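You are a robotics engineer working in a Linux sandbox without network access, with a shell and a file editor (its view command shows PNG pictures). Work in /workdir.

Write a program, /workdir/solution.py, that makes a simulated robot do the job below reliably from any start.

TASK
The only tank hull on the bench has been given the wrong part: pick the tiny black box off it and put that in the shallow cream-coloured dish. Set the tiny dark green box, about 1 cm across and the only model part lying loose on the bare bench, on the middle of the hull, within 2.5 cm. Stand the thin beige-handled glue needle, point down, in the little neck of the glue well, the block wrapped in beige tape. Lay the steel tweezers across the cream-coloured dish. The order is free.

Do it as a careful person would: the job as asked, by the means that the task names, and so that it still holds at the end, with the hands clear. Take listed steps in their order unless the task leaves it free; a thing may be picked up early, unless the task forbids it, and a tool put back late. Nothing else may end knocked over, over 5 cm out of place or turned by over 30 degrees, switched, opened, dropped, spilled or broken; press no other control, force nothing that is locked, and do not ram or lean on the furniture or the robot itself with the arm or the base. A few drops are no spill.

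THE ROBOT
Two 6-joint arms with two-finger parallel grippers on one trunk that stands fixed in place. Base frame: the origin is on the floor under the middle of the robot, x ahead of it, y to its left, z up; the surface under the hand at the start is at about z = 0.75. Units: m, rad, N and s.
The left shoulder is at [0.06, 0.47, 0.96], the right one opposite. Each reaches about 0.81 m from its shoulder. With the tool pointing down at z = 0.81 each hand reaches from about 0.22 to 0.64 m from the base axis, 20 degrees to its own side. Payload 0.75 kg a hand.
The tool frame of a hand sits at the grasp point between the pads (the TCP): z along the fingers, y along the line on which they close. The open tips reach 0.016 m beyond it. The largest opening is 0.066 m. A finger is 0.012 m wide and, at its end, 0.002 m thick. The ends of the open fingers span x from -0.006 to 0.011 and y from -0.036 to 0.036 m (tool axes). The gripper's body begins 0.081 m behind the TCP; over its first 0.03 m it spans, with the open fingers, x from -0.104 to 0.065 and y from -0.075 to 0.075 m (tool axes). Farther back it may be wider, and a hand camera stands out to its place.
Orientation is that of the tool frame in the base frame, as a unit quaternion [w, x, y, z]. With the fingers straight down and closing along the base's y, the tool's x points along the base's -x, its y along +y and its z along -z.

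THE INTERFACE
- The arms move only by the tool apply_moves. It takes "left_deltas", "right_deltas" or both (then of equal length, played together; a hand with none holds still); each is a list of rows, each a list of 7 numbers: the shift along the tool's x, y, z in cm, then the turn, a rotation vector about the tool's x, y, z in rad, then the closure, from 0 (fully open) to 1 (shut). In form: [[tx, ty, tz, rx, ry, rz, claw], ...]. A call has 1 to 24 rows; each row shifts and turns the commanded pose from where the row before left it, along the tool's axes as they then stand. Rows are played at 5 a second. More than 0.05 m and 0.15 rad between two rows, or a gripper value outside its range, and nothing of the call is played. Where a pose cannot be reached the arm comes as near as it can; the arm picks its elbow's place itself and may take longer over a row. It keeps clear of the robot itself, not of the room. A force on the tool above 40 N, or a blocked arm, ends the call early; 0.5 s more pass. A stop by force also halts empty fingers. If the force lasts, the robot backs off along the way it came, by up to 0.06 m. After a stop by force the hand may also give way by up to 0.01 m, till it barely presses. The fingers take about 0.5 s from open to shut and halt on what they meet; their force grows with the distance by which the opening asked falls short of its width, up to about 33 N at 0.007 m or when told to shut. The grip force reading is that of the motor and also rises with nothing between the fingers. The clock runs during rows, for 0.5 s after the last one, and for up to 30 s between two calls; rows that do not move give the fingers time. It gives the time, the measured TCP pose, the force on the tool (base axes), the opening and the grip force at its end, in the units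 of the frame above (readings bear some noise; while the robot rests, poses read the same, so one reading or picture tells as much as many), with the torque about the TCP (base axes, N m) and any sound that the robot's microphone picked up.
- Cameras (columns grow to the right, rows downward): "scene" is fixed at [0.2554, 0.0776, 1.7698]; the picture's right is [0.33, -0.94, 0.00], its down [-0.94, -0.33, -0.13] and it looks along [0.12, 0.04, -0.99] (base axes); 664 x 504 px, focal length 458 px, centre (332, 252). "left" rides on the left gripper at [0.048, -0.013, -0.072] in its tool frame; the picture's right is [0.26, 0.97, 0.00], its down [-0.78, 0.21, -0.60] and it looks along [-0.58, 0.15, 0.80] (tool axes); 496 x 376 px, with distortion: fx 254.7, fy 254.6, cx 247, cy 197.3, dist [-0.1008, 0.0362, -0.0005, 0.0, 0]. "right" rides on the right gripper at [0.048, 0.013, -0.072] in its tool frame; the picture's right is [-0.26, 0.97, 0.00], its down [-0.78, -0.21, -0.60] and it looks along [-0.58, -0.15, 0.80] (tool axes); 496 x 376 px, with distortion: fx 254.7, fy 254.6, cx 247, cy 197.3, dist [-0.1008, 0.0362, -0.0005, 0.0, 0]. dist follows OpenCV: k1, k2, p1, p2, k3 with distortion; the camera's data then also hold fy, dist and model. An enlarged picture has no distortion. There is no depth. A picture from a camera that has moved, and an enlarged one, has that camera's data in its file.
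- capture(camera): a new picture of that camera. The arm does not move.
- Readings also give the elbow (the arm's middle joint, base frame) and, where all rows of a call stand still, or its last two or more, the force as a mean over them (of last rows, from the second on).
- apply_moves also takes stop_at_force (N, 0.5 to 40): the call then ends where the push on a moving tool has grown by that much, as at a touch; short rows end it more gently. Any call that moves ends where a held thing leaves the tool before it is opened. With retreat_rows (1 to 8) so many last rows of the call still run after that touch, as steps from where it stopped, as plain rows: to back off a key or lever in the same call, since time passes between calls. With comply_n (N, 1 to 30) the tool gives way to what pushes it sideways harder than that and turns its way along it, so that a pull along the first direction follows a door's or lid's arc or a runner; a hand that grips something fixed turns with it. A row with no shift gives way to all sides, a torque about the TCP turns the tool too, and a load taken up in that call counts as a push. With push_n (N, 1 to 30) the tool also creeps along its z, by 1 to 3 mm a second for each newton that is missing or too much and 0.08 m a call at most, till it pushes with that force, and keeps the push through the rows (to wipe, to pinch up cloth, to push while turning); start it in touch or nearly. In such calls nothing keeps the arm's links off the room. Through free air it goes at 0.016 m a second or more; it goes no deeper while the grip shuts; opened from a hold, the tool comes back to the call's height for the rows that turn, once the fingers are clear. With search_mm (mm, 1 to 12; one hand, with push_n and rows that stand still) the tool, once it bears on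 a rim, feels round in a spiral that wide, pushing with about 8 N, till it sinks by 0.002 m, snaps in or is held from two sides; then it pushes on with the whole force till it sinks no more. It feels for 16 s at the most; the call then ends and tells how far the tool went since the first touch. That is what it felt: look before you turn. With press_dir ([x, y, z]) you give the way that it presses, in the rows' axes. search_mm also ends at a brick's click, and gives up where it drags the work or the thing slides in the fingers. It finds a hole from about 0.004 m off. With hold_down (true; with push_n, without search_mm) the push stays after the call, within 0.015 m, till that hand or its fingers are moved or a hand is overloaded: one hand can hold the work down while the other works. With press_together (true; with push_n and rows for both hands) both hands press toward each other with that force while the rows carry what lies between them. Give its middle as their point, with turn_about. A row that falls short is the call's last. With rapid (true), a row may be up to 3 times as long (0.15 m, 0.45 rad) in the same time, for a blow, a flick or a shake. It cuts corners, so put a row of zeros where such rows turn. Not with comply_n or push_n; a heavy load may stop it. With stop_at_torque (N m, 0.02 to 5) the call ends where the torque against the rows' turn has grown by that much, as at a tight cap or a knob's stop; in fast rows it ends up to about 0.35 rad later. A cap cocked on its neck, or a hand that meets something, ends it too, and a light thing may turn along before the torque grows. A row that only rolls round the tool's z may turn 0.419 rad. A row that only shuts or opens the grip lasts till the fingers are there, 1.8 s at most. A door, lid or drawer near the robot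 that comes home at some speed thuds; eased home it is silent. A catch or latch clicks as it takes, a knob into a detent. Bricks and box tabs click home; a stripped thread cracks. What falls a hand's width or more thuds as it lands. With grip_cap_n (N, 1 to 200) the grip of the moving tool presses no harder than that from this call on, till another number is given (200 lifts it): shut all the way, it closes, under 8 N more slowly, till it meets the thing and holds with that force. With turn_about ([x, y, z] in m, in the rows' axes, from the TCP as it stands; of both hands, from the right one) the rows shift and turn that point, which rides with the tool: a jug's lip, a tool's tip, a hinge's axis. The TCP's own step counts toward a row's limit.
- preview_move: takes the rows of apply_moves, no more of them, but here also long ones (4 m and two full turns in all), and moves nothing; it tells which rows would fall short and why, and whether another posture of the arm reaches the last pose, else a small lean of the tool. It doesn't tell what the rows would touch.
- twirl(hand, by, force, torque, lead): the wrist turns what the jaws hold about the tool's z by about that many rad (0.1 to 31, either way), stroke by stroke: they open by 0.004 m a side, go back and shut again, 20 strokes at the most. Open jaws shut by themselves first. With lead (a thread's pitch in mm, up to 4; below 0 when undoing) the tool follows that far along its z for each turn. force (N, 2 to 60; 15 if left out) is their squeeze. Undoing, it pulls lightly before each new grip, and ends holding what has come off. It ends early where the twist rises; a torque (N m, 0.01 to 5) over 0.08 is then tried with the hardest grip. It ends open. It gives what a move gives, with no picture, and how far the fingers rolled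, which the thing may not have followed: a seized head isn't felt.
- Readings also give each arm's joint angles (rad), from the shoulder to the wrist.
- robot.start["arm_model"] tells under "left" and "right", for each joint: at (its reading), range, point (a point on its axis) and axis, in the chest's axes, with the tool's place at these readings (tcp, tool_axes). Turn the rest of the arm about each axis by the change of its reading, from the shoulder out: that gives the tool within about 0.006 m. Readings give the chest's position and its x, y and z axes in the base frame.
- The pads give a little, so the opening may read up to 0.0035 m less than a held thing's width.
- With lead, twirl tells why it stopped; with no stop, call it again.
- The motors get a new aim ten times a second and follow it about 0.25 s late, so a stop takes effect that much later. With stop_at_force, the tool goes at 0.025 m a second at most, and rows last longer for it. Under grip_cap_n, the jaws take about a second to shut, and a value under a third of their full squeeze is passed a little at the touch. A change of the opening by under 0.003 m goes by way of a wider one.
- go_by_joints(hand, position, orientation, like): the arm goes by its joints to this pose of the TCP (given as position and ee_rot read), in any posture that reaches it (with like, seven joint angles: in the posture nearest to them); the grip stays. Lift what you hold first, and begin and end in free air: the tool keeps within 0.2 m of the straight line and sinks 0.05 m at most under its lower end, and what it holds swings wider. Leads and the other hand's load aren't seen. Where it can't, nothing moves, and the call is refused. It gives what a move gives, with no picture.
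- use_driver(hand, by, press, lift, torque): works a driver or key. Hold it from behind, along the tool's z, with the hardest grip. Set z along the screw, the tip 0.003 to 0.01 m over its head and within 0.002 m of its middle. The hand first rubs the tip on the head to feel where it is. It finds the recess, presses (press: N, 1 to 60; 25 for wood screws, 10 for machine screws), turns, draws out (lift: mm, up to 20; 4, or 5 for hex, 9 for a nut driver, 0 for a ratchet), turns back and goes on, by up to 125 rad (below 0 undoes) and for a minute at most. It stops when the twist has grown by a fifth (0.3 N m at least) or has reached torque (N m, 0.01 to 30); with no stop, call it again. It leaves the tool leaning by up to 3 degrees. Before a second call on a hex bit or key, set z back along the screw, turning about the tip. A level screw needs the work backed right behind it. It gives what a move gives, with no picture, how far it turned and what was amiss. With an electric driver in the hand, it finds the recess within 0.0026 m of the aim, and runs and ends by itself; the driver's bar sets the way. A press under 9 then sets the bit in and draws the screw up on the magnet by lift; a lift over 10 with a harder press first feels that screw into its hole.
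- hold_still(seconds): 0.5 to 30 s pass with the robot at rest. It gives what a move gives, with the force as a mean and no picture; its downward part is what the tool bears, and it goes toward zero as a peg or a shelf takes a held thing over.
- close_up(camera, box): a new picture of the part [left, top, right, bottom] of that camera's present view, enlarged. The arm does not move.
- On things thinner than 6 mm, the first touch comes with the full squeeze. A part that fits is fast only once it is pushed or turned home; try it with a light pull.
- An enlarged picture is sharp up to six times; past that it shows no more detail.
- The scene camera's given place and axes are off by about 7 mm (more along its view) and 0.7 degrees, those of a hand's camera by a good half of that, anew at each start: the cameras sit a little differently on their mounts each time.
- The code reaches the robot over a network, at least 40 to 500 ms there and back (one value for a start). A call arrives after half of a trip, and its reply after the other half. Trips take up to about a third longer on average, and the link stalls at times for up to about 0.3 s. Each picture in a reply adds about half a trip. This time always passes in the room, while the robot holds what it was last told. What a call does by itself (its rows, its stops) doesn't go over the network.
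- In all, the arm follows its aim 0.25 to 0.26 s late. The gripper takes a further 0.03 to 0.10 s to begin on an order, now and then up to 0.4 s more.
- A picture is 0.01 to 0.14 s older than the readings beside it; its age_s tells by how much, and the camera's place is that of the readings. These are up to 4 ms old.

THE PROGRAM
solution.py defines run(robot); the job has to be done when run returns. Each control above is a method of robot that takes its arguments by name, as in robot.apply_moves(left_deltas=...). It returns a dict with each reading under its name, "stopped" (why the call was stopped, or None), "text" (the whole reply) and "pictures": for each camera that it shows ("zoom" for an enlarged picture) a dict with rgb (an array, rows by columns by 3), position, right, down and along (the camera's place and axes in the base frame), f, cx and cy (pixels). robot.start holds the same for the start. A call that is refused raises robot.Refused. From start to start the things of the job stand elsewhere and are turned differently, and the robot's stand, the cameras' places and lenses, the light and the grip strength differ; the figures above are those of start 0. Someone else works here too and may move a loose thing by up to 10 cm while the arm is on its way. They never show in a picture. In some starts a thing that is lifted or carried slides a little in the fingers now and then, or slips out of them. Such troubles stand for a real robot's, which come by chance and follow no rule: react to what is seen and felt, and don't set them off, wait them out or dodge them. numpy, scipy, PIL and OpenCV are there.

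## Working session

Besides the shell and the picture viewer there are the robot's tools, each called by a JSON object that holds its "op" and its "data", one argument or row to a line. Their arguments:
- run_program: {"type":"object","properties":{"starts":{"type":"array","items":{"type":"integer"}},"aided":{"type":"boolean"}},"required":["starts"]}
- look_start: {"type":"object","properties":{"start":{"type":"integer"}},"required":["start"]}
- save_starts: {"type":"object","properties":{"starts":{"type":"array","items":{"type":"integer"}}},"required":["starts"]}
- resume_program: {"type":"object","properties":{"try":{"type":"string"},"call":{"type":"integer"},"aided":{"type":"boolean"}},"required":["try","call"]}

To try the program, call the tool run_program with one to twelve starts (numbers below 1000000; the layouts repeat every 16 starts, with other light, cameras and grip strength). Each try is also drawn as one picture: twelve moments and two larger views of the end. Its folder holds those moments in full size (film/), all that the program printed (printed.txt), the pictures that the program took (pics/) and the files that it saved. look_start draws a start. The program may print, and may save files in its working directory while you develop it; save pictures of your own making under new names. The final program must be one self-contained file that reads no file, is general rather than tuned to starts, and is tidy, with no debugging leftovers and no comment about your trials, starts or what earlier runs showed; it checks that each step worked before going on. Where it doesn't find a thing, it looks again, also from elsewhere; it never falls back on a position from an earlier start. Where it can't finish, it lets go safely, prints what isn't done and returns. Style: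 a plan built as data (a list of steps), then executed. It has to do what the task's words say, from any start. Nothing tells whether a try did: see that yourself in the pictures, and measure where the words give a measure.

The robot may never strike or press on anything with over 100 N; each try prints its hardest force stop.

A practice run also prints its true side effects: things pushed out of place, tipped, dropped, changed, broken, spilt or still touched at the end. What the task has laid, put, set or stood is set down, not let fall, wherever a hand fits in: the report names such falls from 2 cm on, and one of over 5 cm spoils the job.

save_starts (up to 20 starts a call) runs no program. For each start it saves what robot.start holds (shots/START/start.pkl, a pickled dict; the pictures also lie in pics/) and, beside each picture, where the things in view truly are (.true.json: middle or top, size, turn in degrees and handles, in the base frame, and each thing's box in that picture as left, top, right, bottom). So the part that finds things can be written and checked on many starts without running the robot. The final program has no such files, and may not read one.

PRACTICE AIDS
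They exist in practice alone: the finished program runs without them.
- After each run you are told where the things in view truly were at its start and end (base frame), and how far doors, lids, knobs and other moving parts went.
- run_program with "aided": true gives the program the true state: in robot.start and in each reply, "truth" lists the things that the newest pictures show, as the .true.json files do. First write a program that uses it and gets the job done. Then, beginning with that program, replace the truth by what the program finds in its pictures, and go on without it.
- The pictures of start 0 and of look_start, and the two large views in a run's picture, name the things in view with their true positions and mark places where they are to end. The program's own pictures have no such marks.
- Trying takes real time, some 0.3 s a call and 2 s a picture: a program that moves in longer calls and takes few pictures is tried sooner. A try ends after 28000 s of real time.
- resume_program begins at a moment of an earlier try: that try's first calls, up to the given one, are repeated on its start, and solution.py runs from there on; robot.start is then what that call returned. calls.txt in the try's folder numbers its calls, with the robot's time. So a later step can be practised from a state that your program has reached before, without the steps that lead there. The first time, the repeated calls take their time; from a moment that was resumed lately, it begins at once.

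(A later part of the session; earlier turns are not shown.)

```bash
cd /workdir; wc -l src/*.py; cat src/00_head.py src/10_arm.py
```

```text
   63 src/00_head.py
  268 src/10_arm.py
   98 src/15_room.py
  105 src/20_camera.py
   73 src/30_sheet.py
   66 src/35_find.py
  183 src/36_things.py
  105 src/40_calib.py
  171 src/50_job.py
   84 src/55_locate.py
  315 src/60_steps.py
   66 src/70_run.py
 1597 total
"""Model bench job: swap the box on the tank hull, stow the tweezers and the glue needle.

The scene camera maps the bench. The left hand's camera is registered against that map to find
how the arm's readings differ from its true pose. Each step of PLAN then looks, acts and checks.
Units are metres and radians, in the base frame.
"""
import collections
import contextlib
import copy
import itertools
from types import SimpleNamespace as Thing

import cv2
import numpy as np
from scipy.optimize import least_squares
from scipy.spatial.transform import Rotation

DEBUG = False
BENCH = 0.75
UP = np.array([0.0, 0.0, 1.0])


class Trouble(Exception):
    """A step did not go as planned and has to be looked at again."""


# ---------------------------------------------------------------- geometry

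def turn(vector):
    return Rotation.from_rotvec(vector).as_matrix()


def turn_vector(matrix):
    return Rotation.from_matrix(matrix).as_rotvec()


def unit(v):
    v = np.asarray(v, float)
    return v / np.linalg.norm(v, axis=-1, keepdims=True)


def heading(angle):
    return np.array([np.cos(angle), np.sin(angle), 0.0])


def bearing(v):
    return np.arctan2(v[1], v[0])


def at_height(point, z):
    return np.array([point[0], point[1], z])


def apart(a, b):
    """Distance of two points as seen from above."""
    return float(np.hypot(a[0] - b[0], a[1] - b[1]))


def tool_axes(facing, pitch=0.0, roll=0.0):
    """Fingers down, the camera looking toward `facing`; pitch swings the fingertips that way."""
    return turn(UP * facing) @ turn([0, -pitch, 0]) @ turn([roll, 0, 0]) @ np.diag([-1.0, 1.0, -1.0])


# ---------------------------------------------------------------- the arm

JOINTS = [0, 1, 3, 4, 5, 6]
TIP = np.array([0.004, 0.0, 0.016])
FULL_GAP = 0.066
STRAIGHT = 0.15
NEGLIGIBLE = np.array([0.0008, 0.001, 0.001, 0.002, 0.002, 0.005])


class Chain:
    """Kinematics of one arm, as its motors read it."""

    def __init__(self, start, side):
        model, chest = start["arm_model"][side], np.array(start["chest position"])
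        self.zero = np.array(model["at"])[JOINTS]
        self.limits = np.array(model["range"])[JOINTS]
        self.points = np.array(model["point"])[JOINTS] + chest
        self.axes = unit(np.array(model["axis"])[JOINTS])
        self.cross = np.array([np.cross(np.eye(3), a) for a in self.axes])
        self.tcp = np.array(model["tcp"]) + chest
        self.tool = Rotation.from_matrix(np.array(model["tool_axes"]).T).as_matrix()

    def links(self, q):
        """TCP, tool axes, and a point and the direction of each joint's axis."""
        R, t, points, axes = np.eye(3), np.zeros(3), [], []
        for axis, K, point, angle in zip(self.axes, self.cross, self.points, q - self.zero):
            axes.append(R @ axis)
            points.append(R @ point + t)
            step = np.eye(3) + np.sin(angle) * K + (1 - np.cos(angle)) * K @ K
            t = t + R @ (point - step @ point)
            R = R @ step
        return R @ self.tcp + t, R @ self.tool, np.array(points), np.array(axes)

    def pose(self, q):
        return self.links(q)[:2]

    def solve(self, p, R, q, pose=None):
        """Joint angles near q that give this pose, or None."""
        q = np.array(q, float)
        for _ in range(40):
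            here, axes_now, points, axes = self.links(q)
            if pose:
                here, axes_now = pose(q)
            miss = np.r_[p - here, turn_vector(R @ axes_now.T)]
            if abs(miss).max() < 2e-5:
                return q
            J = np.vstack([np.cross(axes, here - points).T, axes.T])
            step = np.linalg.solve(J.T @ J + 1e-6 * np.eye(6), J.T @ miss)
            q += step * min(1.0, 0.4 / abs(step).max())
        return None


class Arm:
    """Moves the fingertips of one arm to true poses, in spite of joint friction and reading errors."""

    def __init__(self, robot, side):
        self.robot, self.side = robot, side
        self.chain = Chain(robot.start, side)
        self.errors = np.zeros(12)  # six joint offsets, then the shift and turn of the camera on its mount
        self.gap = FULL_GAP
        # A joint moves only when its command leads it by more than `slack` either side of `bias`.
        self.bias = np.array([0.0, -0.011, 0.006, 0.0, -0.005, 0.0])
        self.slack = np.array([0.003, 0.017, 0.007, 0.003, 0.004, 0.003])
        self.doubt = np.array([np.diag([0.01, 0.4 * slack]) ** 2 for slack in self.slack])
        self.read(robot.start)
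        self.command = self.q.copy()
        camera, (p, R) = Camera(robot.start["pictures"][side]), self.read_pose
        self.mount = R.T @ (camera.p - p), R.T @ camera.R

    def read(self, reply):
        self.reply = reply
        w, x, y, z = reply[self.side + "_ee_rot"]
        self.read_pose = np.array(reply[self.side + "_position"]), Rotation.from_quat([x, y, z, w]).as_matrix()
        coarse = np.array(reply[self.side + "_joint angles"])[JOINTS]
        fine = self.chain.solve(*self.read_pose, coarse)
        self.q = coarse if fine is None or abs(fine - coarse).max() > 0.02 else fine
        self.opening = reply[self.side + "_finger_gap"]

    def true_pose(self, q=None):
        """Where the middle of the fingertips truly is, and the tool's axes."""
        p, R = self.chain.pose((self.q if q is None else q) + self.errors[:6])
        return p + R @ TIP, R

    def true_camera(self, camera, errors=None):
        errors = self.errors if errors is None else errors
        p, R = self.chain.pose(camera.q + errors[:6])
        return camera.placed(p + R @ (self.mount[0] + errors[6:9]), R @ turn(errors[9:]) @ self.mount[1])

    def look(self, box=None):
        """A picture by the hand's camera, or a close-up of a part, with the fingers masked out."""
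        if box is None:
            camera = Camera(self.robot.capture(camera=self.side)["pictures"][self.side])
        else:
            camera = Camera(self.robot.close_up(camera=self.side, box=box)["pictures"]["zoom"])
        R = camera.R @ self.mount[1].T
        q = self.chain.solve(camera.p - R @ self.mount[0], R, self.q)
        if box is None and q is not None and abs(q - self.q).max() < 0.02:
            self.q = q
        camera.q = self.q
        camera = self.true_camera(camera)
        p, R = self.true_pose()
        hidden = np.zeros(camera.rgb.shape[:2], np.uint8)
        for finger in finger_corners(self.opening, spare=0.001):
            outline = camera.project(p + between(finger[:-4]) @ R.T)
            cv2.fillConvexPoly(hidden, cv2.convexHull(np.clip(outline, -3000, 3000).astype(np.int32)), 1)
        camera.usable = ~grow(hidden, 2)
        return camera

    def examine(self, point, radius):
        """A picture, and a close-up of what lies within that radius of a point."""
        whole = self.look()
        frame = np.array(whole.rgb.shape[1::-1])
        reach = 1.15 * radius * whole.focal[0] / ((point - whole.p) @ whole.R[:, 2])
        half = frame / 2 * np.clip(2 * reach / frame[1], 1 / 6, 0.7)
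        middle = np.clip(whole.project(point), half, frame - half)
        return [whole, expose_like(self.look([int(v) for v in (*(middle - half), *(middle + half))]), whole)]

    def joints_for(self, p, R, near=None, margin=0.05):
        q = self.chain.solve(p, R, self.q if near is None else near, self.true_pose)
        if q is None or (q < self.chain.limits[:, 0] + margin).any() or (q > self.chain.limits[:, 1] - margin).any():
            return None
        return q

    def rows(self, start, goal):
        """Rows that lead from one joint command to another, each with the command it ends on."""
        (p0, R0), (p1, R1) = self.chain.pose(start), self.chain.pose(goal)
        shift, swing = R0.T @ (p1 - p0), turn_vector(R0.T @ R1)
        if np.linalg.norm(shift) > 0.048 or np.linalg.norm(swing) > 0.145:
            return self.rows(start, (start + goal) / 2) + self.rows((start + goal) / 2, goal)
        return [([*map(float, 100 * shift), *map(float, swing), float(np.clip(1 - self.gap / FULL_GAP, 0, 1))], goal)]

    def by_rows(self, commands, **options):
        steps = [step for pair in zip([self.command, *commands], commands) for step in self.rows(*pair)]
        for first in range(0, len(steps), 24):
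            rows, reached = zip(*steps[first:first + 24])
            self.read(self.robot.apply_moves(**{self.side + "_deltas": list(rows)}, **options))
            self.command = reached[-1]
            self.check_played()

    def by_joints(self, command):
        p, R = self.chain.pose(command)
        self.read(self.robot.go_by_joints(hand=self.side, position=p.tolist(), like=np.insert(command, 2, 0.0).tolist(),
                                          orientation=np.roll(Rotation.from_matrix(R).as_quat(), 1).tolist()))
        self.command = command

    def check_played(self):
        """After a call that ended early, give the arm a known command again."""
        reason = self.reply["stopped"] or ("out of reach" in self.reply["text"] and "out of reach")
        if reason:
            DEBUG and print('  STOP', [l for l in self.reply['text'].split('\n') if not l.startswith(('right_', 'chest'))])
            self.command = self.q
            with contextlib.suppress(self.robot.Refused):
                self.by_joints(self.q + self.bias)
            self.doubt[:, 0, 0] += 0.005 ** 2
            raise Trouble(f"the {self.side} arm was stopped: {reason}")

    def play(self, commands):
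        """Send joint commands. Rows cannot take the wrist through straight, so that stretch goes by the joints."""
        bends = np.array([command[4] for command in [self.command, *commands]])
        straight = np.minimum(bends[:-1] * np.sign(bends[1:]), abs(bends[1:])) < STRAIGHT
        for is_straight, stretch in itertools.groupby(zip(straight, commands), key=lambda pair: pair[0]):
            stretch = [command for _, command in stretch]
            if is_straight:
                self.by_joints(stretch[-1])
                self.check_played()
            else:
                self.by_rows(stretch)

    def follow(self, path):
        """Take the joints through these angles, leading each by its friction."""
        start, commands = self.q, []
        last, lead, sense = start, self.command - start, np.zeros(6)
        for q in path:
            moving = abs(q - last) > NEGLIGIBLE
            sense = np.where(moving, np.sign(q - last), sense)
            new_lead = np.where(moving, self.bias + sense * self.slack, lead)
            if not commands and abs(new_lead - lead).max() > 0.006:
                commands.append(start + lead + 0.85 * (new_lead - lead))
            last, lead = np.where(moving, q, last), new_lead
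            commands.append(last + lead)
        self.play(commands)
        return start, last, sense

    def learn(self, start, aim, sense):
        """One Kalman step for each joint's bias and slack, from how far it stopped short."""
        self.doubt[:, 0, 0] += (0.03 * min(abs(aim - start).max(), 0.6)) ** 2 + 0.001 ** 2
        effect = np.c_[abs(sense), sense]
        spread = np.einsum("jab,jb->ja", self.doubt, effect)
        gain = spread / ((spread * effect).sum(1, keepdims=True) + 0.002 ** 2)
        stuck = abs(self.q - start) < 0.0005
        short = np.clip(aim - self.q + 0.002 * sense * stuck, -0.03, 0.03)
        self.bias += gain[:, 0] * short
        self.slack = np.clip(self.slack + gain[:, 1] * short, 0.001, 0.035)
        self.doubt -= gain[:, :, None] * spread[:, None, :]

    def line(self, p, R, stride, near=None, partly=False):
        """Joint angles along the straight line to this pose; None, or the first part, if that fails."""
        q = self.q if near is None else near
        p0, R0 = self.true_pose(q)
        swing = turn_vector(R @ R0.T)
        count = int(max(1, np.ceil(np.linalg.norm(p - p0) / stride), np.ceil(np.linalg.norm(swing) / 0.1)))
        path = []
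        for share in np.arange(1, count + 1) / count:
            following = self.joints_for(p0 + share * (p - p0), turn(share * swing) @ R0, q, margin=0.02)
            if following is None or abs(following - q).max() > 0.6:
                return path if partly else None
            path.append(following)
            q = following
        return path

    def move(self, p, R, within=None, stride=0.02, touching=False):
        """Go straight to a true pose; with `within`, correct until that near. Returns what is left to go."""
        for _ in range(6):
            path = self.line(p, R, stride)
            if path is None:
                raise Trouble(f"the {self.side} arm cannot reach {np.round(p, 3)}")
            outcome = self.follow(path + path[-1:] * 2)
            if not touching:
                self.learn(*outcome)
            left = p - self.true_pose()[0]
            DEBUG > 1 and print('   move', np.round(p, 4), np.round(left * 1e3, 1), 'touch' * touching)
            if within is None or np.linalg.norm(left * (1, 1, 0.5)) < within:
                break
        return left

    def posture(self, p, R, margin=0.08):
        """Joint angles for a true pose, with the elbow up and the wrist not flipped, or None."""
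        chain = self.chain
        wrist = p - 0.21 * R[:, 2] - chain.points[0]
        seed = np.array([bearing(wrist) * chain.axes[0, 2], 0.3, 1.8, 0.0, 1.0, 0.0])
        axes = chain.links(seed)[3]
        forearm = unit(np.cross(axes[2], axes[3]))
        seed[4] = np.copysign(1.0, forearm @ R[:, 2] * (forearm @ chain.pose(seed)[1][:, 2]))
        now = chain.pose(seed)[1]
        seed[5] = bearing(now.T @ R[:, 0]) * np.sign(chain.links(seed)[3][5] @ now[:, 2])
        q = self.joints_for(p, R, seed, margin)
        return q if q is not None and abs(q[4]) > 2 * STRAIGHT else None

    def sweep(self, goal, start=None):
        """Joint angles evenly from here to the goal, in strides that fit a row."""
        start = self.q if start is None else start
        poses = [self.chain.pose(q) for q in np.linspace(start, goal, 7)]
        pace = max(max(np.linalg.norm(b[0] - a[0]) / 0.035, np.linalg.norm(turn_vector(b[1] @ a[1].T)) / 0.11)
                   for a, b in zip(poses, poses[1:]))
        count = int(np.ceil(max(6 * pace, abs(goal - start).max() / 0.15, 1)))
        return list(np.linspace(start, goal, count + 1)[1:])

    def grip(self, gap, **options):
        """Ask for this opening and wait until the fingers are there or have halted."""
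        self.gap = gap
        for _ in range(4):
            before = self.opening
            self.by_rows([self.command] * 3, **options)
            if abs(self.opening - gap) < 0.001 or abs(self.opening - before) < 0.0003:
                break

    def height(self):
        return self.true_pose()[0][2]

    def push(self, shift):
        """Move the command on by this shift, whether or not the hand has followed it so far."""
        p, R = self.true_pose()
        q = self.joints_for(p + shift, R, margin=0.0)
        if q is None:
            raise Trouble(f"the {self.side} arm is at the end of its reach")
        self.by_rows([self.command + q - self.q] * 2)
```

```bash
cd /workdir; cat src/60_steps.py src/70_run.py
```

```text
# ---------------------------------------------------------------- picking up and setting down

SQUEEZE = 12.0
HOVER = 0.025
PRESS = 0.0015


def choose_axes(job, point, gap, options, *without, offset=np.zeros(3)):
    """Of (cost, facing, pitch, roll), the cheapest and roomiest way to bring `offset` of the tool to a point."""
    chosen, lowest = None, np.inf
    for cost, *angles in sorted(options):
        if cost >= lowest:
            break
        R = tool_axes(*angles)
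        p = point - R @ offset
        room = job.room(p, R, gap, *without)
        if room is None or room < 0.002 or job.arm.posture(p + HOVER * UP, R) is None:
            continue
        _, _, elbow, _, _, roll = job.arm.posture(p, R)
        cost += 80 * max(0.0, 0.015 - room) + 2 * max(0.0, 1.05 - elbow) + 0.05 * abs(roll)
        if cost < lowest:
            chosen, lowest = Thing(R=R, facing=angles[0], pitch=angles[1], roll=angles[2], cost=cost), cost
    if chosen is None:
        raise Trouble(f"there is no room for the hand at {np.round(point, 3)}")
    DEBUG and print('  axes', np.degrees([chosen.facing, chosen.pitch, chosen.roll]).round(), round(lowest, 2))
    return chosen


def leanings(facings, pitches, rolls, liked=0.0):
    """Options for choose_axes from (cost, facing) pairs and from pitches and rolls in degrees."""
    return [(cost + abs(pitch - liked) + 1.5 * abs(roll), facing, pitch, roll)
            for cost, facing in facings for pitch in np.radians(pitches) for roll in np.radians(rolls)]


def any_facing(step):
    return [(0.0, facing) for facing in np.radians(np.arange(-165, 120, step))]


def fingers_drop(arm, R):
    """How far the lower fingertip hangs below the middle of the two."""
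    return -(finger_points(arm.opening) @ R.T)[:, 2].min()


def bear_on(arm, point, R, firmly):
    """Lower the fingertips until they bear lightly on the surface at this point; `firmly` doubts a stop that comes early."""
    aim = point + fingers_drop(arm, R) * UP
    arm.move(aim, R, stride=0.003, touching=True)
    DEBUG and (log := [round(float(arm.height() - aim[2]) * 1e3, 1)])
    stalls = 0
    for _ in range(9):
        height = arm.height()
        arm.push(-PRESS * UP)
        DEBUG and log.append(round(float(arm.height() - aim[2]) * 1e3, 1))
        stalls = stalls + 1 if arm.height() > height - PRESS / 3 else 0
        if stalls > firmly * np.clip((arm.height() - aim[2] + 0.0005) // 0.0008, 0, 3):
            break
    if stalls > 1:
        arm.push((stalls - 1) * PRESS * UP)
    DEBUG and print('  touch', log, round(float(arm.height() - aim[2]) * 1e3, 1), ((arm.true_pose()[0] - aim)[:2] * 1e3).round(1), arm.reply['left_force'])


def touch_down(arm, point, R, firmly):
    for _ in range(3):
        arm.move(point + (fingers_drop(arm, R) + 0.006) * UP, R, within=0.0014, stride=0.008)
        bear_on(arm, point, R, firmly)
        if apart(arm.true_pose()[0], point) < 0.0035:
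            break


def lift(job, height):
    p, R = job.arm.true_pose()
    job.arm.move(p + height * UP, R, stride=0.008)
    job.check_hold()


def grasp(job, name, point, axes, gaps, points):
    """Come down with the first of these openings and close through the others, the fingertips just on the surface."""
    arm = job.arm
    arm.grip(gaps[0])
    job.go(point + HOVER * UP, axes.R, name, margin=0.006)
    touch_down(arm, point, axes.R, firmly=True)
    for gap in gaps[1:]:
        DEBUG and (before := arm.true_pose()[0])
        arm.grip(gap, grip_cap_n=SQUEEZE)
        DEBUG and print('  gap', arm.opening, arm.reply['left_grasp_force'], arm.reply['left_force'], ((arm.true_pose()[0] - before) * 1e3).round(1))
        if gap != gaps[-1] and abs(axes.roll) > 0.05:
            bear_on(arm, at_height(arm.true_pose()[0], point[2]), axes.R, firmly=True)
    job.held = Thing(name=name, pitch=axes.pitch, points=points, thinnest=gaps[-1] + 0.0006)
    del job.seen[name]
    lift(job, HOVER)
    DEBUG and print('  gap', arm.opening, arm.reply['left_grasp_force'])


def set_down(job, point, axes, wider):
    job.go(point + HOVER * UP, axes.R, margin=0.006)
    touch_down(job.arm, point, axes.R, firmly=False)
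    job.check_hold()
    DEBUG and print('  gap', job.arm.opening)
    job.held = None
    job.arm.grip(job.arm.opening + wider)
    lift(job, HOVER)
    job.arm.grip(FULL_GAP)


def set_aside(job, facings):
    """Lay what is held on the nearest part of the bench that is bare enough for it."""
    sheet = sheet_of(job.map, BENCH, 0.004)
    bare = sheet.seen & (sheet.smooth(sheet.light, 0.004) > -0.3) & (abs(sheet.yellow) < 0.15)
    space = cv2.distanceTransform(bare.astype(np.uint8), cv2.DIST_L2, 5) * sheet.grid.step
    needed = 0.025 + np.linalg.norm(job.load(), axis=1).max(initial=0.02)
    here = job.arm.true_pose()[0]
    for spot in sorted(sheet.grid.points()[::4, ::4][space[::4, ::4] > needed], key=lambda spot: apart(spot, here)):
        try:
            axes = choose_axes(job, spot, 0.03, leanings(facings, [np.degrees(job.held.pitch)], [0]))
        except Trouble:
            continue
        return set_down(job, spot, axes, 0.02)
    raise Trouble(f"there is no bare place for the {job.held.name}")


def steady(job, name, look, radius):
    """Look at a thing from near by, and again from its new place if it has moved."""
    for _ in range(4):
        before = job.seen[name]
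        thing = job.update(name, look(before), before.at, radius)
        if thing is None:
            raise Trouble(f"the {name} is not where it was")
        if apart(thing.at, before.at) < 0.012:
            return thing
    raise Trouble(f"the {name} does not stay in its place")


# ---------------------------------------------------------------- the boxes

def pick_box(job, name):
    gaps = 0.017, 0.0095, 0.0018

    def axes_for(box):
        facings = [(0.0 if k % 2 == 0 else 0.8, box.angle + k * np.pi / 2) for k in range(4)]
        return choose_axes(job, box.at, gaps[0], leanings(facings, (0, 10, -10, 20, -20), (0, 10, -10)), *["hull"] * int(box.at[2] == DECK))

    job.arm.grip(FULL_GAP)
    box = steady(job, name, lambda box: job.view(box.at, axes_for(box).R, 0.125, 0.35, 0.02), 0.04)
    grasp(job, name, box.at, axes_for(box), gaps, NO_LOAD)


def put_box(job, name, holder, spot, facings):
    def axes_for(thing):
        pitches = np.degrees(job.held.pitch) + np.array([0, 8, -8, 16, -16])
        return choose_axes(job, spot(thing), 0.012, leanings(facings(thing), pitches, (0, 8, -8), job.held.pitch), holder)

    from_above = job.seen[holder]
    thing = steady(job, holder, lambda thing: job.view(thing.at, axes_for(thing).R, 0.135, 0.25, 0.05), 0.17)
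    if holder == "dish" and apart(thing.at, from_above.at) < 0.004:
        thing = from_above
    set_down(job, spot(thing), axes_for(thing), 0.007)
    box = job.update(name, job.arm.examine(spot(thing), 0.02), spot(thing), 0.03)
    if not (box and box.placed):
        raise Trouble(f"the {name} is not seen on the {holder}")


def put_in_dish(job, name):
    put_box(job, name, "dish", lambda dish: dish.spot, lambda dish: any_facing(30))


def put_on_hull(job, name):
    put_box(job, name, "hull", lambda hull: hull.at, lambda hull: [(0.0, hull.angle + side * np.pi / 2) for side in (-1, 1)])


# ---------------------------------------------------------------- the tweezers

def pick_tweezers(job, name):
    gaps = 0.024, 0.014, 0.007, 0.0006

    def axes_for(tweezers):
        facings = [(0.0, tweezers.angle), (0.0, tweezers.angle + np.pi)]
        options = leanings(facings, np.arange(-45, 46, 5), np.arange(-35, 36, 5))
        return choose_axes(job, at_height(tweezers.at, tweezers.level), gaps[0], options, name, *["dish"] * int(tweezers.level == RIM))

    job.arm.grip(FULL_GAP)
    tweezers = steady(job, name, lambda tweezers: job.view(tweezers.at, axes_for(tweezers).R, 0.19, 0.45, 0.075), 0.19)
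    axes = axes_for(tweezers)
    points = np.linspace(-TWEEZERS_HALF, TWEEZERS_HALF, 9)[:, None] * heading(tweezers.angle) @ axes.R
    grasp(job, name, at_height(tweezers.at, tweezers.level), axes, gaps, points)


def lay_tweezers(job, name):
    def axes_for(dish):
        return choose_axes(job, dish.at, 0.024, leanings(any_facing(15), [np.degrees(job.held.pitch)], (0, 8, -8, 16, -16)), "dish")

    dish = steady(job, "dish", lambda dish: job.view(dish.at, axes_for(dish).R, 0.135, 0.25, 0.05), 0.17)
    set_down(job, dish.at, axes_for(dish), 0.02)


# ---------------------------------------------------------------- the needle

SIDE_VIEWS = np.radians([50, 115, 65, 100])
WELL_DEPTH = 0.035


def needle_points(shoulder, along):
    """Points from the end of the needle's handle to its tip; the shoulder is where the wire begins."""
    return shoulder + np.linspace(-2 * HANDLE_HALF, WIRE, 12)[:, None] * along


def pick_needle(job, name):
    """Grip the handle so that the wire runs forward from the fingers and can be swung to point down."""
    gaps, liked = (0.015, 0.008, 0.0008), np.radians(-20)

    def grip_point(needle):
        return at_height(needle.at, BENCH) + 0.002 * heading(needle.angle)

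    def axes_for(needle):
        forward = leanings([(0.0, needle.angle + np.pi)], np.arange(-30, -5, 4), (0, 8, -8), liked)
        anyhow = leanings([(3.0, needle.angle), (3.0, needle.angle + np.pi)], (0, 10, 20, -10), (0, 10, -10))
        return choose_axes(job, grip_point(needle), gaps[0], forward + anyhow)

    job.arm.grip(FULL_GAP)
    needle = steady(job, name, lambda n: job.view(n.at + 0.02 * heading(n.angle), axes_for(n).R, 0.16, 0.3, 0.045), 0.14)
    axes = axes_for(needle)
    along = heading(needle.angle) @ axes.R
    grasp(job, name, grip_point(needle), axes, gaps, needle_points((HANDLE_HALF - 0.002) * along, along))


def sight_needle(job, shoulder, wire):
    """The needle's shoulder and direction over the well, from two side views by the other hand's camera."""
    helper, neck, sightings = job.helper, job.seen["well"].at, []
    facing_now = bearing(helper.true_pose()[1][:, 2])
    for facing in [*sorted(SIDE_VIEWS[:2], key=lambda f: abs(f - facing_now)), *SIDE_VIEWS[2:]]:
        R = tool_axes(facing, np.radians(32))
        p = viewpoint(helper, neck + 0.025 * UP, R, 0.25, 0.3)
        if any(abs(facing - other.facing) < 0.5 for other in sightings) or helper.posture(p, R) is None:
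            continue
        if np.linalg.norm(helper.true_pose()[0] - p) > 0.015:
            travel(helper, p, R, [TALL_THINGS])
        pictures = helper.examine((neck + shoulder) / 2, 0.022 + 0.4 * np.linalg.norm(shoulder - neck))
        seen = find_neck(pictures, neck, 0.03)
        if seen is None:
            DEBUG and print('  no neck')
            continue
        swing = turn(np.cross(unit(seen.at - pictures[0].p), unit(neck - pictures[0].p)))
        sighting = find_upright_needle([camera.placed(camera.p, swing @ camera.R) for camera in pictures], shoulder, 0.025, wire)
        DEBUG and print('  side', round(np.degrees(facing)), ((seen.at - neck) * 1e3).round(1), round(seen.score, 2), sighting and round(sighting.score, 2))
        if sighting:
            sighting.facing = facing
            sightings.append(sighting)
        if len(sightings) == 2:
            across = [np.eye(3) - np.outer(s.rays[0], s.rays[0]) for s in sightings]
            at = np.linalg.solve(sum(across), sum(a @ s.eye for a, s in zip(across, sightings)))
            direction = unit(np.cross(*(np.cross(*s.rays) for s in sightings)))
            DEBUG and print('  needle', ((at - shoulder) * 1e3).round(1), direction.round(3), round(np.linalg.norm(across[0] @ (at - sightings[0].eye)) * 1e3, 1))
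            if np.linalg.norm(across[0] @ (at - sightings[0].eye)) < 0.002:
                return at, -np.sign(direction[2]) * direction
            sightings.pop(0)
    raise Trouble("the needle is not seen over the well")


def check_needle(job, wire):
    """See how the needle now sits in the fingers; returns how far its ends have moved there."""
    before = job.held.points
    p, R = job.arm.true_pose()
    shoulder, direction = sight_needle(job, p + R @ (before[-1] - WIRE * unit(before[-1] - before[0])), wire)
    job.held.points = needle_points((shoulder - p) @ R, direction @ R)
    return np.linalg.norm(job.held.points - before, axis=1).max()


def upright_axes(job, neck):
    """The tool's axes that hang the needle straight down, and how deep it can go in with them."""
    along = job.held.points[-1] - job.held.points[0]
    upright, choices = np.arctan2(along[0], along[2]), []
    options = [(abs(facing + 0.8) / 4 + 8 * lean, facing, upright - lean, 0.0)
               for facing in np.radians(np.arange(-105, 16, 15)) for lean in (0.0, 0.08)]
    for slide in (0.004, 0.009, 0.014):
        with contextlib.suppress(Trouble):
            axes = choose_axes(job, neck - (WELL_DEPTH - slide) * UP, 0.03, options, "well", offset=job.held.points[-1])
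            choices.append((axes.cost + 60 * slide, WELL_DEPTH - slide, axes.R))
    if not choices or along[0] < 0:
        pointing = np.pi / 2 - np.pi * (along[0] > 0)
        set_aside(job, [(abs(turned), pointing + turned) for turned in (0.0, 0.4, -0.4, 0.8, -0.8)])
        raise Trouble("the needle needs a new grip")
    return min(choices, key=lambda choice: choice[0])[1:]


def stand_needle(job, name):
    arm, neck = job.arm, job.seen["well"].at

    def tip_at(height):
        return neck + height * UP - R @ job.held.points[-1]

    for _ in range(6):
        depth, R = upright_axes(job, neck)
        job.go(tip_at(0.016), R, margin=0.01)
        if check_needle(job, WIRE - 0.005) > 0.008:
            continue
        arm.move(tip_at(0.005), R, within=0.0012, stride=0.006)
        arm.move(tip_at(-0.01), R, stride=0.003)
        job.check_hold()
        check_needle(job, WIRE - 0.014)
        tip = arm.true_pose()[0] + arm.true_pose()[1] @ job.held.points[-1]
        DEBUG and print('  tip', ((tip - neck) * 1e3).round(1))
        if apart(tip, neck) < 0.0052 and tip[2] < NECK_TOP - 0.004:
            break
        lift(job, 0.025)
    else:
        raise Trouble("the needle does not go into the neck")
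    arm.move(tip_at(-depth), R, stride=0.004, touching=True)
    job.held = None
    needle = job.seen[name] = Thing(at=neck, standing=True, placed=False)
    arm.grip(0.012)
    arm.grip(0.035)
    arm.move(arm.true_pose()[0] - 0.04 * R[:, 2], R)
    shoulder, _ = sight_needle(job, neck + (WIRE - WELL_DEPTH) * UP, 0.006)
    needle.placed = apart(shoulder, neck) < 0.011 and 0 < shoulder[2] - NECK_TOP < 0.025


# ---------------------------------------------------------------- the plan

Step = collections.namedtuple("Step", "thing holder pick put wording")
PLAN = [
    Step("black box", "dish", pick_box, put_in_dish, "put the black box in the dish"),
    Step("green box", "hull", pick_box, put_on_hull, "set the green box on the middle of the hull"),
    Step("tweezers", "dish", pick_tweezers, lay_tweezers, "lay the tweezers across the dish"),
    Step("needle", "well", pick_needle, stand_needle, "stand the needle in the glue well"),
]
TRIES = 6


def attempt(job, action, *arguments):
    """Whether the action went through; if not, the reason is printed and the hold is checked."""
    try:
        action(*arguments)
        return True
    except (Trouble, job.robot.Refused) as trouble:
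        print(f"Trouble: {trouble}")
    with contextlib.suppress(Trouble, job.robot.Refused):
        job.arm.grip(job.arm.gap)
        job.check_hold()
    return False


def do_step(job, step):
    if not job.held:
        job.find(step.thing)
        if job.placed(step.thing):
            return
    job.find(step.holder)
    if not job.held:
        step.pick(job, step.thing)
    step.put(job, step.thing)


def let_go(job):
    for _ in range(3):
        if job.held:
            attempt(job, job.rise)
            attempt(job, set_aside, job, any_facing(30))


def work(job):
    """Look over the bench and take up the first step that is not done, until none is left to try."""
    tries = collections.Counter()
    while any(attempt(job, job.survey) for _ in range(3)):
        waiting = [step for step in PLAN if not job.placed(step.thing) and tries[step] < TRIES]
        step = next((step for step in waiting if not job.held or job.held.name == step.thing), None)
        if step is None:
            break
        tries[step] += 1
        DEBUG and print('==', step.thing, tries[step], job.arm.reply['t'])
        attempt(job, do_step, job, step)
        if tries[step] == TRIES:
            let_go(job)
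    let_go(job)


def run(robot):
    job = Job(robot)
    if any(attempt(job, job.register) for _ in range(3)):
        work(job)
    attempt(job, job.step_aside)
    for step in PLAN:
        print("Done:" if job.placed(step.thing) else "Not done:", step.wording)
```

```bash
cd /workdir; cat src/15_room.py src/50_job.py src/55_locate.py
```

```text
# ---------------------------------------------------------------- the hand's shape, and room to move it

# Cross-sections of a finger in tool axes: z, thickness, and the span in x of its inner and its outer face.
FINGER = [(0.016, 0.002, (-0.001, 0.009), (-0.001, 0.009)), (0.006, 0.006, (-0.005, 0.011), (-0.003, 0.009)),
          (-0.035, 0.022, (-0.020, 0.020), (-0.012, 0.014)), (-0.055, 0.032, (-0.028, 0.025), (-0.016, 0.018)),
          (-0.078, 0.040, (-0.029, 0.031), (-0.029, 0.031))]
# Opposite corners of the rail, camera, motor, bracket and wrist, in tool axes.
BODY = [((-0.022, -0.078, -0.108), (0.033, 0.078, -0.078)), ((0.030, -0.036, -0.105), (0.066, 0.012, -0.068)),
        ((-0.045, -0.035, -0.140), (0.030, 0.035, -0.088)), ((-0.115, -0.028, -0.150), (-0.045, 0.028, -0.098)),
        ((-0.040, -0.040, -0.250), (0.040, 0.040, -0.140))]


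def finger_corners(gap, spare=0.0):
    """The corners of each finger's cross-sections, measured from the middle of the fingertips."""
    return [np.array([(x + grown, side * (gap / 2 + y), z + spare) for z, thickness, inner, outer in FINGER
                      for y, span in ((-spare, inner), (thickness + spare, outer))
                      for x, grown in zip(span, (-spare, spare))]) - TIP for side in (-1, 1)]


def between(corners):
    """Points along the edges that join successive cross-sections."""
    return np.linspace(corners[:-4], corners[4:], 5).reshape(-1, 3)


def finger_points(gap):
    corners = [between(finger).reshape(-1, 4, 3) for finger in finger_corners(gap)]
    return np.concatenate([np.linspace(c[:, :2], c[:, 2:], 4).reshape(-1, 3) for c in corners])


def box_points(low, high):
    steps = [np.linspace(a, b, int((b - a) / 0.02) + 2) for a, b in zip(low, high)]
    points = np.array(list(itertools.product(*steps)))
    return points[(np.isclose(points, low) | np.isclose(points, high)).any(1)] - TIP


BODY_POINTS = np.concatenate([box_points(*box) for box in BODY])


def block(centre, radius, top, along=np.zeros(3)):
    """An upright obstacle: all within `radius` of the line centre +- along, up to the height `top`."""
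    return Thing(centre=np.array(centre[:2]), along=np.array(along[:2]), radius=radius, top=top)


def clearances(points, blocks):
    """The least distance from these points to each block; below zero inside it."""
    distances = []
    for b in blocks:
        offset = points[:, :2] - b.centre
        share = np.clip(offset @ b.along / (b.along @ b.along + 1e-12), -1, 1)
        side, over = np.linalg.norm(offset - share[:, None] * b.along, axis=1) - b.radius, points[:, 2] - b.top
        distances.append(np.where((side > 0) & (over > 0), np.hypot(side, over), np.maximum(side, over)).min())
    return np.array(distances)


def clearance(points, blocks):
    return clearances(points, blocks).min(initial=1.0)


LOW_THINGS, TALL_THINGS = block((0, 0), 9.0, BENCH + 0.018), block((0, 0), 9.0, BENCH + 0.14)
NO_LOAD = np.zeros((0, 3))


def outline(arm, load):
    """Points all over the hand and its load, measured from the middle of the fingertips."""
    return np.concatenate([BODY_POINTS, finger_points(max(arm.gap, arm.opening)), load])


def travel(arm, p, R, blocks, load=NO_LOAD, margin=0.015):
    """Take the hand and its load to a pose by the lowest of a few routes that is clear."""
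    shape = outline(arm, load)

    def room(q):
        here, axes = arm.true_pose(q)
        return clearances(here + shape @ axes.T, blocks + [LOW_THINGS])

    goal = arm.posture(p, R)
    if goal is None:
        raise Trouble(f"the {arm.side} arm cannot reach {np.round(p, 3)}")
    at_ends = np.minimum(room(arm.q), room(goal))
    wanted = np.minimum(margin, at_ends - 0.2 * abs(at_ends) - 0.001)
    ends = [(arm.true_pose(), arm.q), ((p, R), goal)]
    best, most = None, -1.0
    for level in [0.0, 0.785, 0.80, 0.82, 0.84, 0.86, 0.88, 0.90, 0.93, 0.96, 1.0, 1.05]:
        ramps = [[q] + (arm.line(at_height(at, level), axes, 0.02, q, partly=True) if level > at[2] else [])
                 for (at, axes), q in ends]
        across = arm.sweep(ramps[1][-1], ramps[0][-1])
        path = ramps[0][1:] + across + ramps[1][-2::-1]
        spare = min((room(q) - wanted).min() for q in path)
        if spare > most:
            best, most = path, spare
        if spare >= 0:
            break
    if most < -0.6 * margin:
        raise Trouble(f"there is no clear way to {np.round(p, 3)}")
    DEBUG > 1 and print('   travel', level, round(most, 4), len(best))
    arm.learn(*arm.follow(best + [goal]))


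# ---------------------------------------------------------------- what is known of the bench

ASIDE = {"left": (np.array([0.2, 0.72, 0.98]), tool_axes(1.06)), "right": (np.array([0.3, -0.5, 1.0]), tool_axes(0.0))}
ASIDE_LOADED = np.array([0.27, 0.52, BENCH + 0.035])
# Views that register a hand's camera: the spot looked at, then facing, pitch and roll in degrees.
TOURS = {
    "left": [((0.46, 0.27), 0, 0, 0), ((0.36, 0.20), -20, -15, 15), ((0.32, 0.13), -90, -30, 0), ((0.32, 0.13), -60, -10, -15),
             ((0.43, 0.17), -90, 0, 0), ((0.38, 0.15), -150, -10, 0), ((0.38, 0.15), 45, -10, 10), ((0.38, 0.15), 90, -20, 0),
             ((0.32, 0.13), 0, -30, 0), ((0.36, 0.10), -30, 25, 0), ((0.35, 0.12), -75, 25, 0), ((0.42, 0.22), -100, 0, 25),
             ((0.40, 0.20), -45, 0, -25)],
    "right": [((0.34, 0.10), 55, 25, 0), ((0.34, 0.10), 70, 0, 15), ((0.36, 0.12), 85, 20, 0), ((0.34, 0.10), 110, 0, -15),
              ((0.32, 0.10), 110, 25, 0)],
}
SEARCH_SPOTS = [at_height(spot, BENCH) for spot in itertools.product((0.32, 0.46, 0.6), (0.05, 0.19, 0.33))]


def viewpoint(arm, point, R, distance, slant):
    """Where the fingertips go so that the camera sees a point this far off, `slant` from the fingers' direction."""
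    sight = unit([-slant, -0.1 * np.sign(arm.mount[0][1]), 1.0])
    return point - R @ (distance * sight + arm.mount[0] - TIP)


class Job:
    """The working arm, the arm that lends its camera, and where things were last seen."""

    def __init__(self, robot):
        self.robot = robot
        self.arm, self.helper = Arm(robot, "left"), Arm(robot, "right")
        self.scene_error = np.zeros(6)
        self.map = self.first_sheet = None
        self.lids = []
        self.seen = {}
        self.fresh = set()
        self.held = None

    def placed(self, name):
        return name in self.seen and self.seen[name].placed

    def was_clear(self, point):
        """Whether nothing dark lay near this point when the job began."""
        near = self.first_sheet.seen & self.first_sheet.near(point, 0.008)
        return near.any() and self.first_sheet.light[near].min() > -0.7

    def blocks(self, *without):
        if self.map is None:
            return [TALL_THINGS]
        blocks = [block(lid.at, radius, top) for lid in self.lids for radius, top in ((0.03, 0.868), (0.018, 0.888))]
        for name, thing in self.seen.items():
            if name not in without:
                blocks += SHAPES[name](thing)
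        return blocks

    def load(self):
        return self.held.points if self.held else NO_LOAD

    def go(self, p, R, *without, margin=0.012):
        travel(self.arm, p, R, self.blocks(*without), self.load(), margin)
        self.check_hold()

    def room(self, p, R, gap, *without):
        """How clear of other things the hand would be at this pose; None if the arm does not reach it."""
        if self.arm.posture(p, R) is None:
            return None
        return min(clearance(p + BODY_POINTS @ R.T, self.blocks() + [LOW_THINGS]),
                   clearance(p + np.r_[finger_points(gap), self.load()] @ R.T, self.blocks(*without)))

    def check_hold(self):
        if self.held and self.arm.opening < self.held.thinnest:
            name, self.held = self.held.name, None
            raise Trouble(f"the {name} is not in the fingers")

    def rise(self):
        """Lift the hand straight up until it and its load are clear of everything."""
        p, R = self.arm.true_pose()
        points = p + outline(self.arm, self.load()) @ R.T
        height = next((h for h in np.arange(0, 0.07, 0.005) if clearance(points + h * UP, self.blocks() + [LOW_THINGS]) > 0.006), 0.07)
        path = self.arm.line(p + height * UP, R, 0.008, partly=True)
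        if height and path:
            self.arm.follow(path)

    def park(self, arm):
        p, R = ASIDE[arm.side]
        if np.linalg.norm(arm.true_pose()[0] - p) > 0.05:
            travel(arm, p, R, self.blocks(), margin=0.03)

    def step_aside(self):
        """Take both hands out of the scene camera's view; a load stays low over the bench."""
        self.rise()
        self.park(self.helper)
        if self.held:
            self.go(ASIDE_LOADED, tool_axes(0.0, self.held.pitch))
        else:
            self.park(self.arm)

    def scene(self):
        self.step_aside()
        whole = Camera(self.robot.capture(camera="scene")["pictures"]["scene"])
        return [camera.shifted(self.scene_error) for camera in [whole] + scene_tiles(self.robot, whole, WORK_LOW, WORK_HIGH)]

    def tour(self, arm):
        views = []
        for spot, *angles in TOURS[arm.side]:
            R = tool_axes(*np.radians(angles))
            places = [viewpoint(arm, at_height(spot, BENCH), R, distance, 0.26 if angles[1] < 20 else 0.1)
                      for distance in np.arange(0.2, 0.5, 0.005)]
            place = min(places, key=lambda p: abs(p[2] - TALL_THINGS.top - 0.035))
            if arm.posture(place, R) is not None:
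                travel(arm, place, R, [TALL_THINGS])
                views.append(arm.look())
        return views

    def register(self):
        """Make the scene camera and both arms agree on where things are."""
        self.scene_error = np.zeros(6)
        scene = self.scene()
        self.scene_error, agreeing = calibrate(self.arm, scene, self.tour(self.arm), np.r_[ARM_SPREADS, SCENE_SPREADS])
        DEBUG and print('cal', agreeing, np.degrees(self.arm.errors[:6]).round(1))
        if agreeing < 200:
            raise Trouble("the hand's pictures do not agree with the map")
        self.park(self.arm)
        scene = [camera.shifted(self.scene_error) for camera in scene]
        _, agreeing = calibrate(self.helper, scene, self.tour(self.helper), np.r_[ARM_SPREADS, 1e-3 * SCENE_SPREADS])
        DEBUG and print('cal', agreeing, np.degrees(self.helper.errors[:6]).round(1))

    def update(self, name, pictures, around=None, radius=None):
        thing = FINDERS[name](self, pictures, around, radius)
        DEBUG and print('  see', name, thing and (thing.at.round(4).tolist(), round(np.degrees(thing.angle)), round(float(thing.score), 2), getattr(thing, 'placed', '')))
        if thing:
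            self.seen[name] = thing
            self.fresh.add(name)
        return thing

    def survey(self):
        self.map = self.scene()
        self.first_sheet = self.first_sheet or sheet_of(self.map, BENCH, 0.001)
        lids = find_lids(self.map)
        self.lids = lids if len(lids) >= len(self.lids) else self.lids + lids
        self.fresh = set()
        for name in FINDERS:
            if not (self.held and self.held.name == name):
                self.update(name, self.map)

    def view(self, point, R, distance, slant, radius):
        """Bring the camera to bear on a point, with the hand turned as near to R as there is room for."""
        options = sorted(itertools.product((0, 0.02, 0.05, 0.09), (0, 0.2, -0.2, 0.4, -0.4), (0, 0.2, -0.2, 0.4, -0.4)),
                         key=lambda option: 8 * option[0] + abs(option[1]) + abs(option[2]))
        for farther, pitch, roll in options:
            leaning = R @ turn([roll, pitch, 0])
            p = viewpoint(self.arm, point, leaning, distance + farther, slant)
            points = p + np.r_[finger_points(self.arm.gap), self.load()] @ leaning.T
            if points[:, 2].min() > LOW_THINGS.top + 0.005 and (self.room(p, leaning, self.arm.gap) or 0) > 0.012:
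                self.go(p, leaning)
                return self.arm.examine(point, radius)
        raise Trouble(f"there is no room to look at {np.round(point, 3)}")

    def find(self, name):
        """Where the scene camera has not shown a thing, look for it with the hand's camera."""
        if name in self.fresh:
            return
        if not self.held:
            self.arm.grip(FULL_GAP)
        for spot in [self.seen[known].at for known in (name, "dish", "hull") if known in self.seen] + SEARCH_SPOTS:
            try:
                pictures = self.view(spot, tool_axes(bearing(spot - self.arm.chain.points[0]), 0.1), 0.19, 0.3, 0.07)
            except Trouble:
                continue
            if self.update(name, pictures, spot, 0.11):
                return
        raise Trouble(f"the {name} is not to be seen")


def locate_box(colour):
    def locate(job, pictures, around, radius):
        hull, dish = job.seen.get("hull"), job.seen.get("dish")

        def on_hull(box):
            return hull and on_deck(box, hull)

        def in_dish(box):
            return dish and apart(box.at, dish.at) < DISH_RADIUS

        def loose(box):
            return not in_dish(box) and (box.score > 0.9 or job.was_clear(box.at))

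        # Only a close look tells the black box from the other parts in the dish.
        places = [(DECK, on_hull), (BENCH, loose)] + [(DISH_FLOOR, in_dish)] * (colour == "black" and around is not None)
        for level, belongs in places:
            area = (hull.at, 0.055) if hull and level == DECK and around is None else (around, radius)
            for box in filter(belongs, find_boxes(pictures, colour, level, *area)):
                box.placed = belongs is in_dish if colour == "black" else belongs is on_hull and apart(box.at, hull.at) < 0.018
                return box
        return None

    return locate


def locate_tweezers(job, pictures, around, radius):
    dish = job.seen.get("dish")
    tweezers = dish and find_tweezers(pictures, dish.at, 0.12, RIM, 0.58, DISH_RADIUS)
    if tweezers:
        along, across, _ = abs(turn(-tweezers.angle * UP) @ (tweezers.at - dish.at))
        tweezers.level = RIM
        tweezers.placed = across < 0.025 and along + np.sqrt(DISH_RADIUS ** 2 - across ** 2) < TWEEZERS_HALF - 0.005
        return tweezers
    tweezers = find_tweezers(pictures, around, radius, BENCH, 0.9 if around is None else 0.8)
    if tweezers:
        tweezers.level, tweezers.placed = BENCH, False
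    return tweezers


def locate_needle(job, pictures, around, radius):
    needle = find_needle(pictures, around, radius)
    if needle:
        needle.standing = needle.placed = False
    return needle


def locate_dish(job, pictures, around, radius):
    """The dish, and the spot in it that is farthest from the parts that lie there."""
    dish = find_dish(pictures, around, radius)
    if dish:
        sheet = sheet_of(pictures, DISH_FLOOR, 0.001, dish.at, 0.05)
        free = sheet.seen & sheet.near(dish.at, 0.039) & (sheet.darker(0.05) < 0.55)
        space = cv2.distanceTransform(free.astype(np.uint8), cv2.DIST_L2, 5)
        dish.spot = sheet.grid.world(cv2.minMaxLoc(space)[3], DISH_FLOOR)
    return dish


def locate_well(job, pictures, around, radius):
    neck = find_neck(pictures, around, radius)
    if neck:
        neck.angle = well_direction(pictures, neck)
    return neck


FINDERS = {
    "hull": lambda job, *where: find_hull(*where),
    "dish": locate_dish,
    "well": locate_well,
    "black box": locate_box("black"),
    "green box": locate_box("green"),
    "tweezers": locate_tweezers,
    "needle": locate_needle,
}
SHAPES = {
    "hull": lambda hull: [block(hull.at, 0.022, BENCH + 0.018, 0.034 * heading(hull.angle))],
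    "dish": lambda dish: [block(dish.at, DISH_RADIUS, RIM)],
    "well": lambda neck: [block(neck.at, 0.026, WELL_TOP, 0.032 * heading(neck.angle)), block(neck.at, 0.008, NECK_TOP)],
    "black box": lambda box: [],
    "green box": lambda box: [],
    "tweezers": lambda t: [block(t.at, 0.007, t.level + 0.009, (TWEEZERS_HALF - 0.005) * heading(t.angle))],
    "needle": lambda needle: [block(needle.at, 0.022, NECK_TOP + 0.035)] * needle.standing,
}
```

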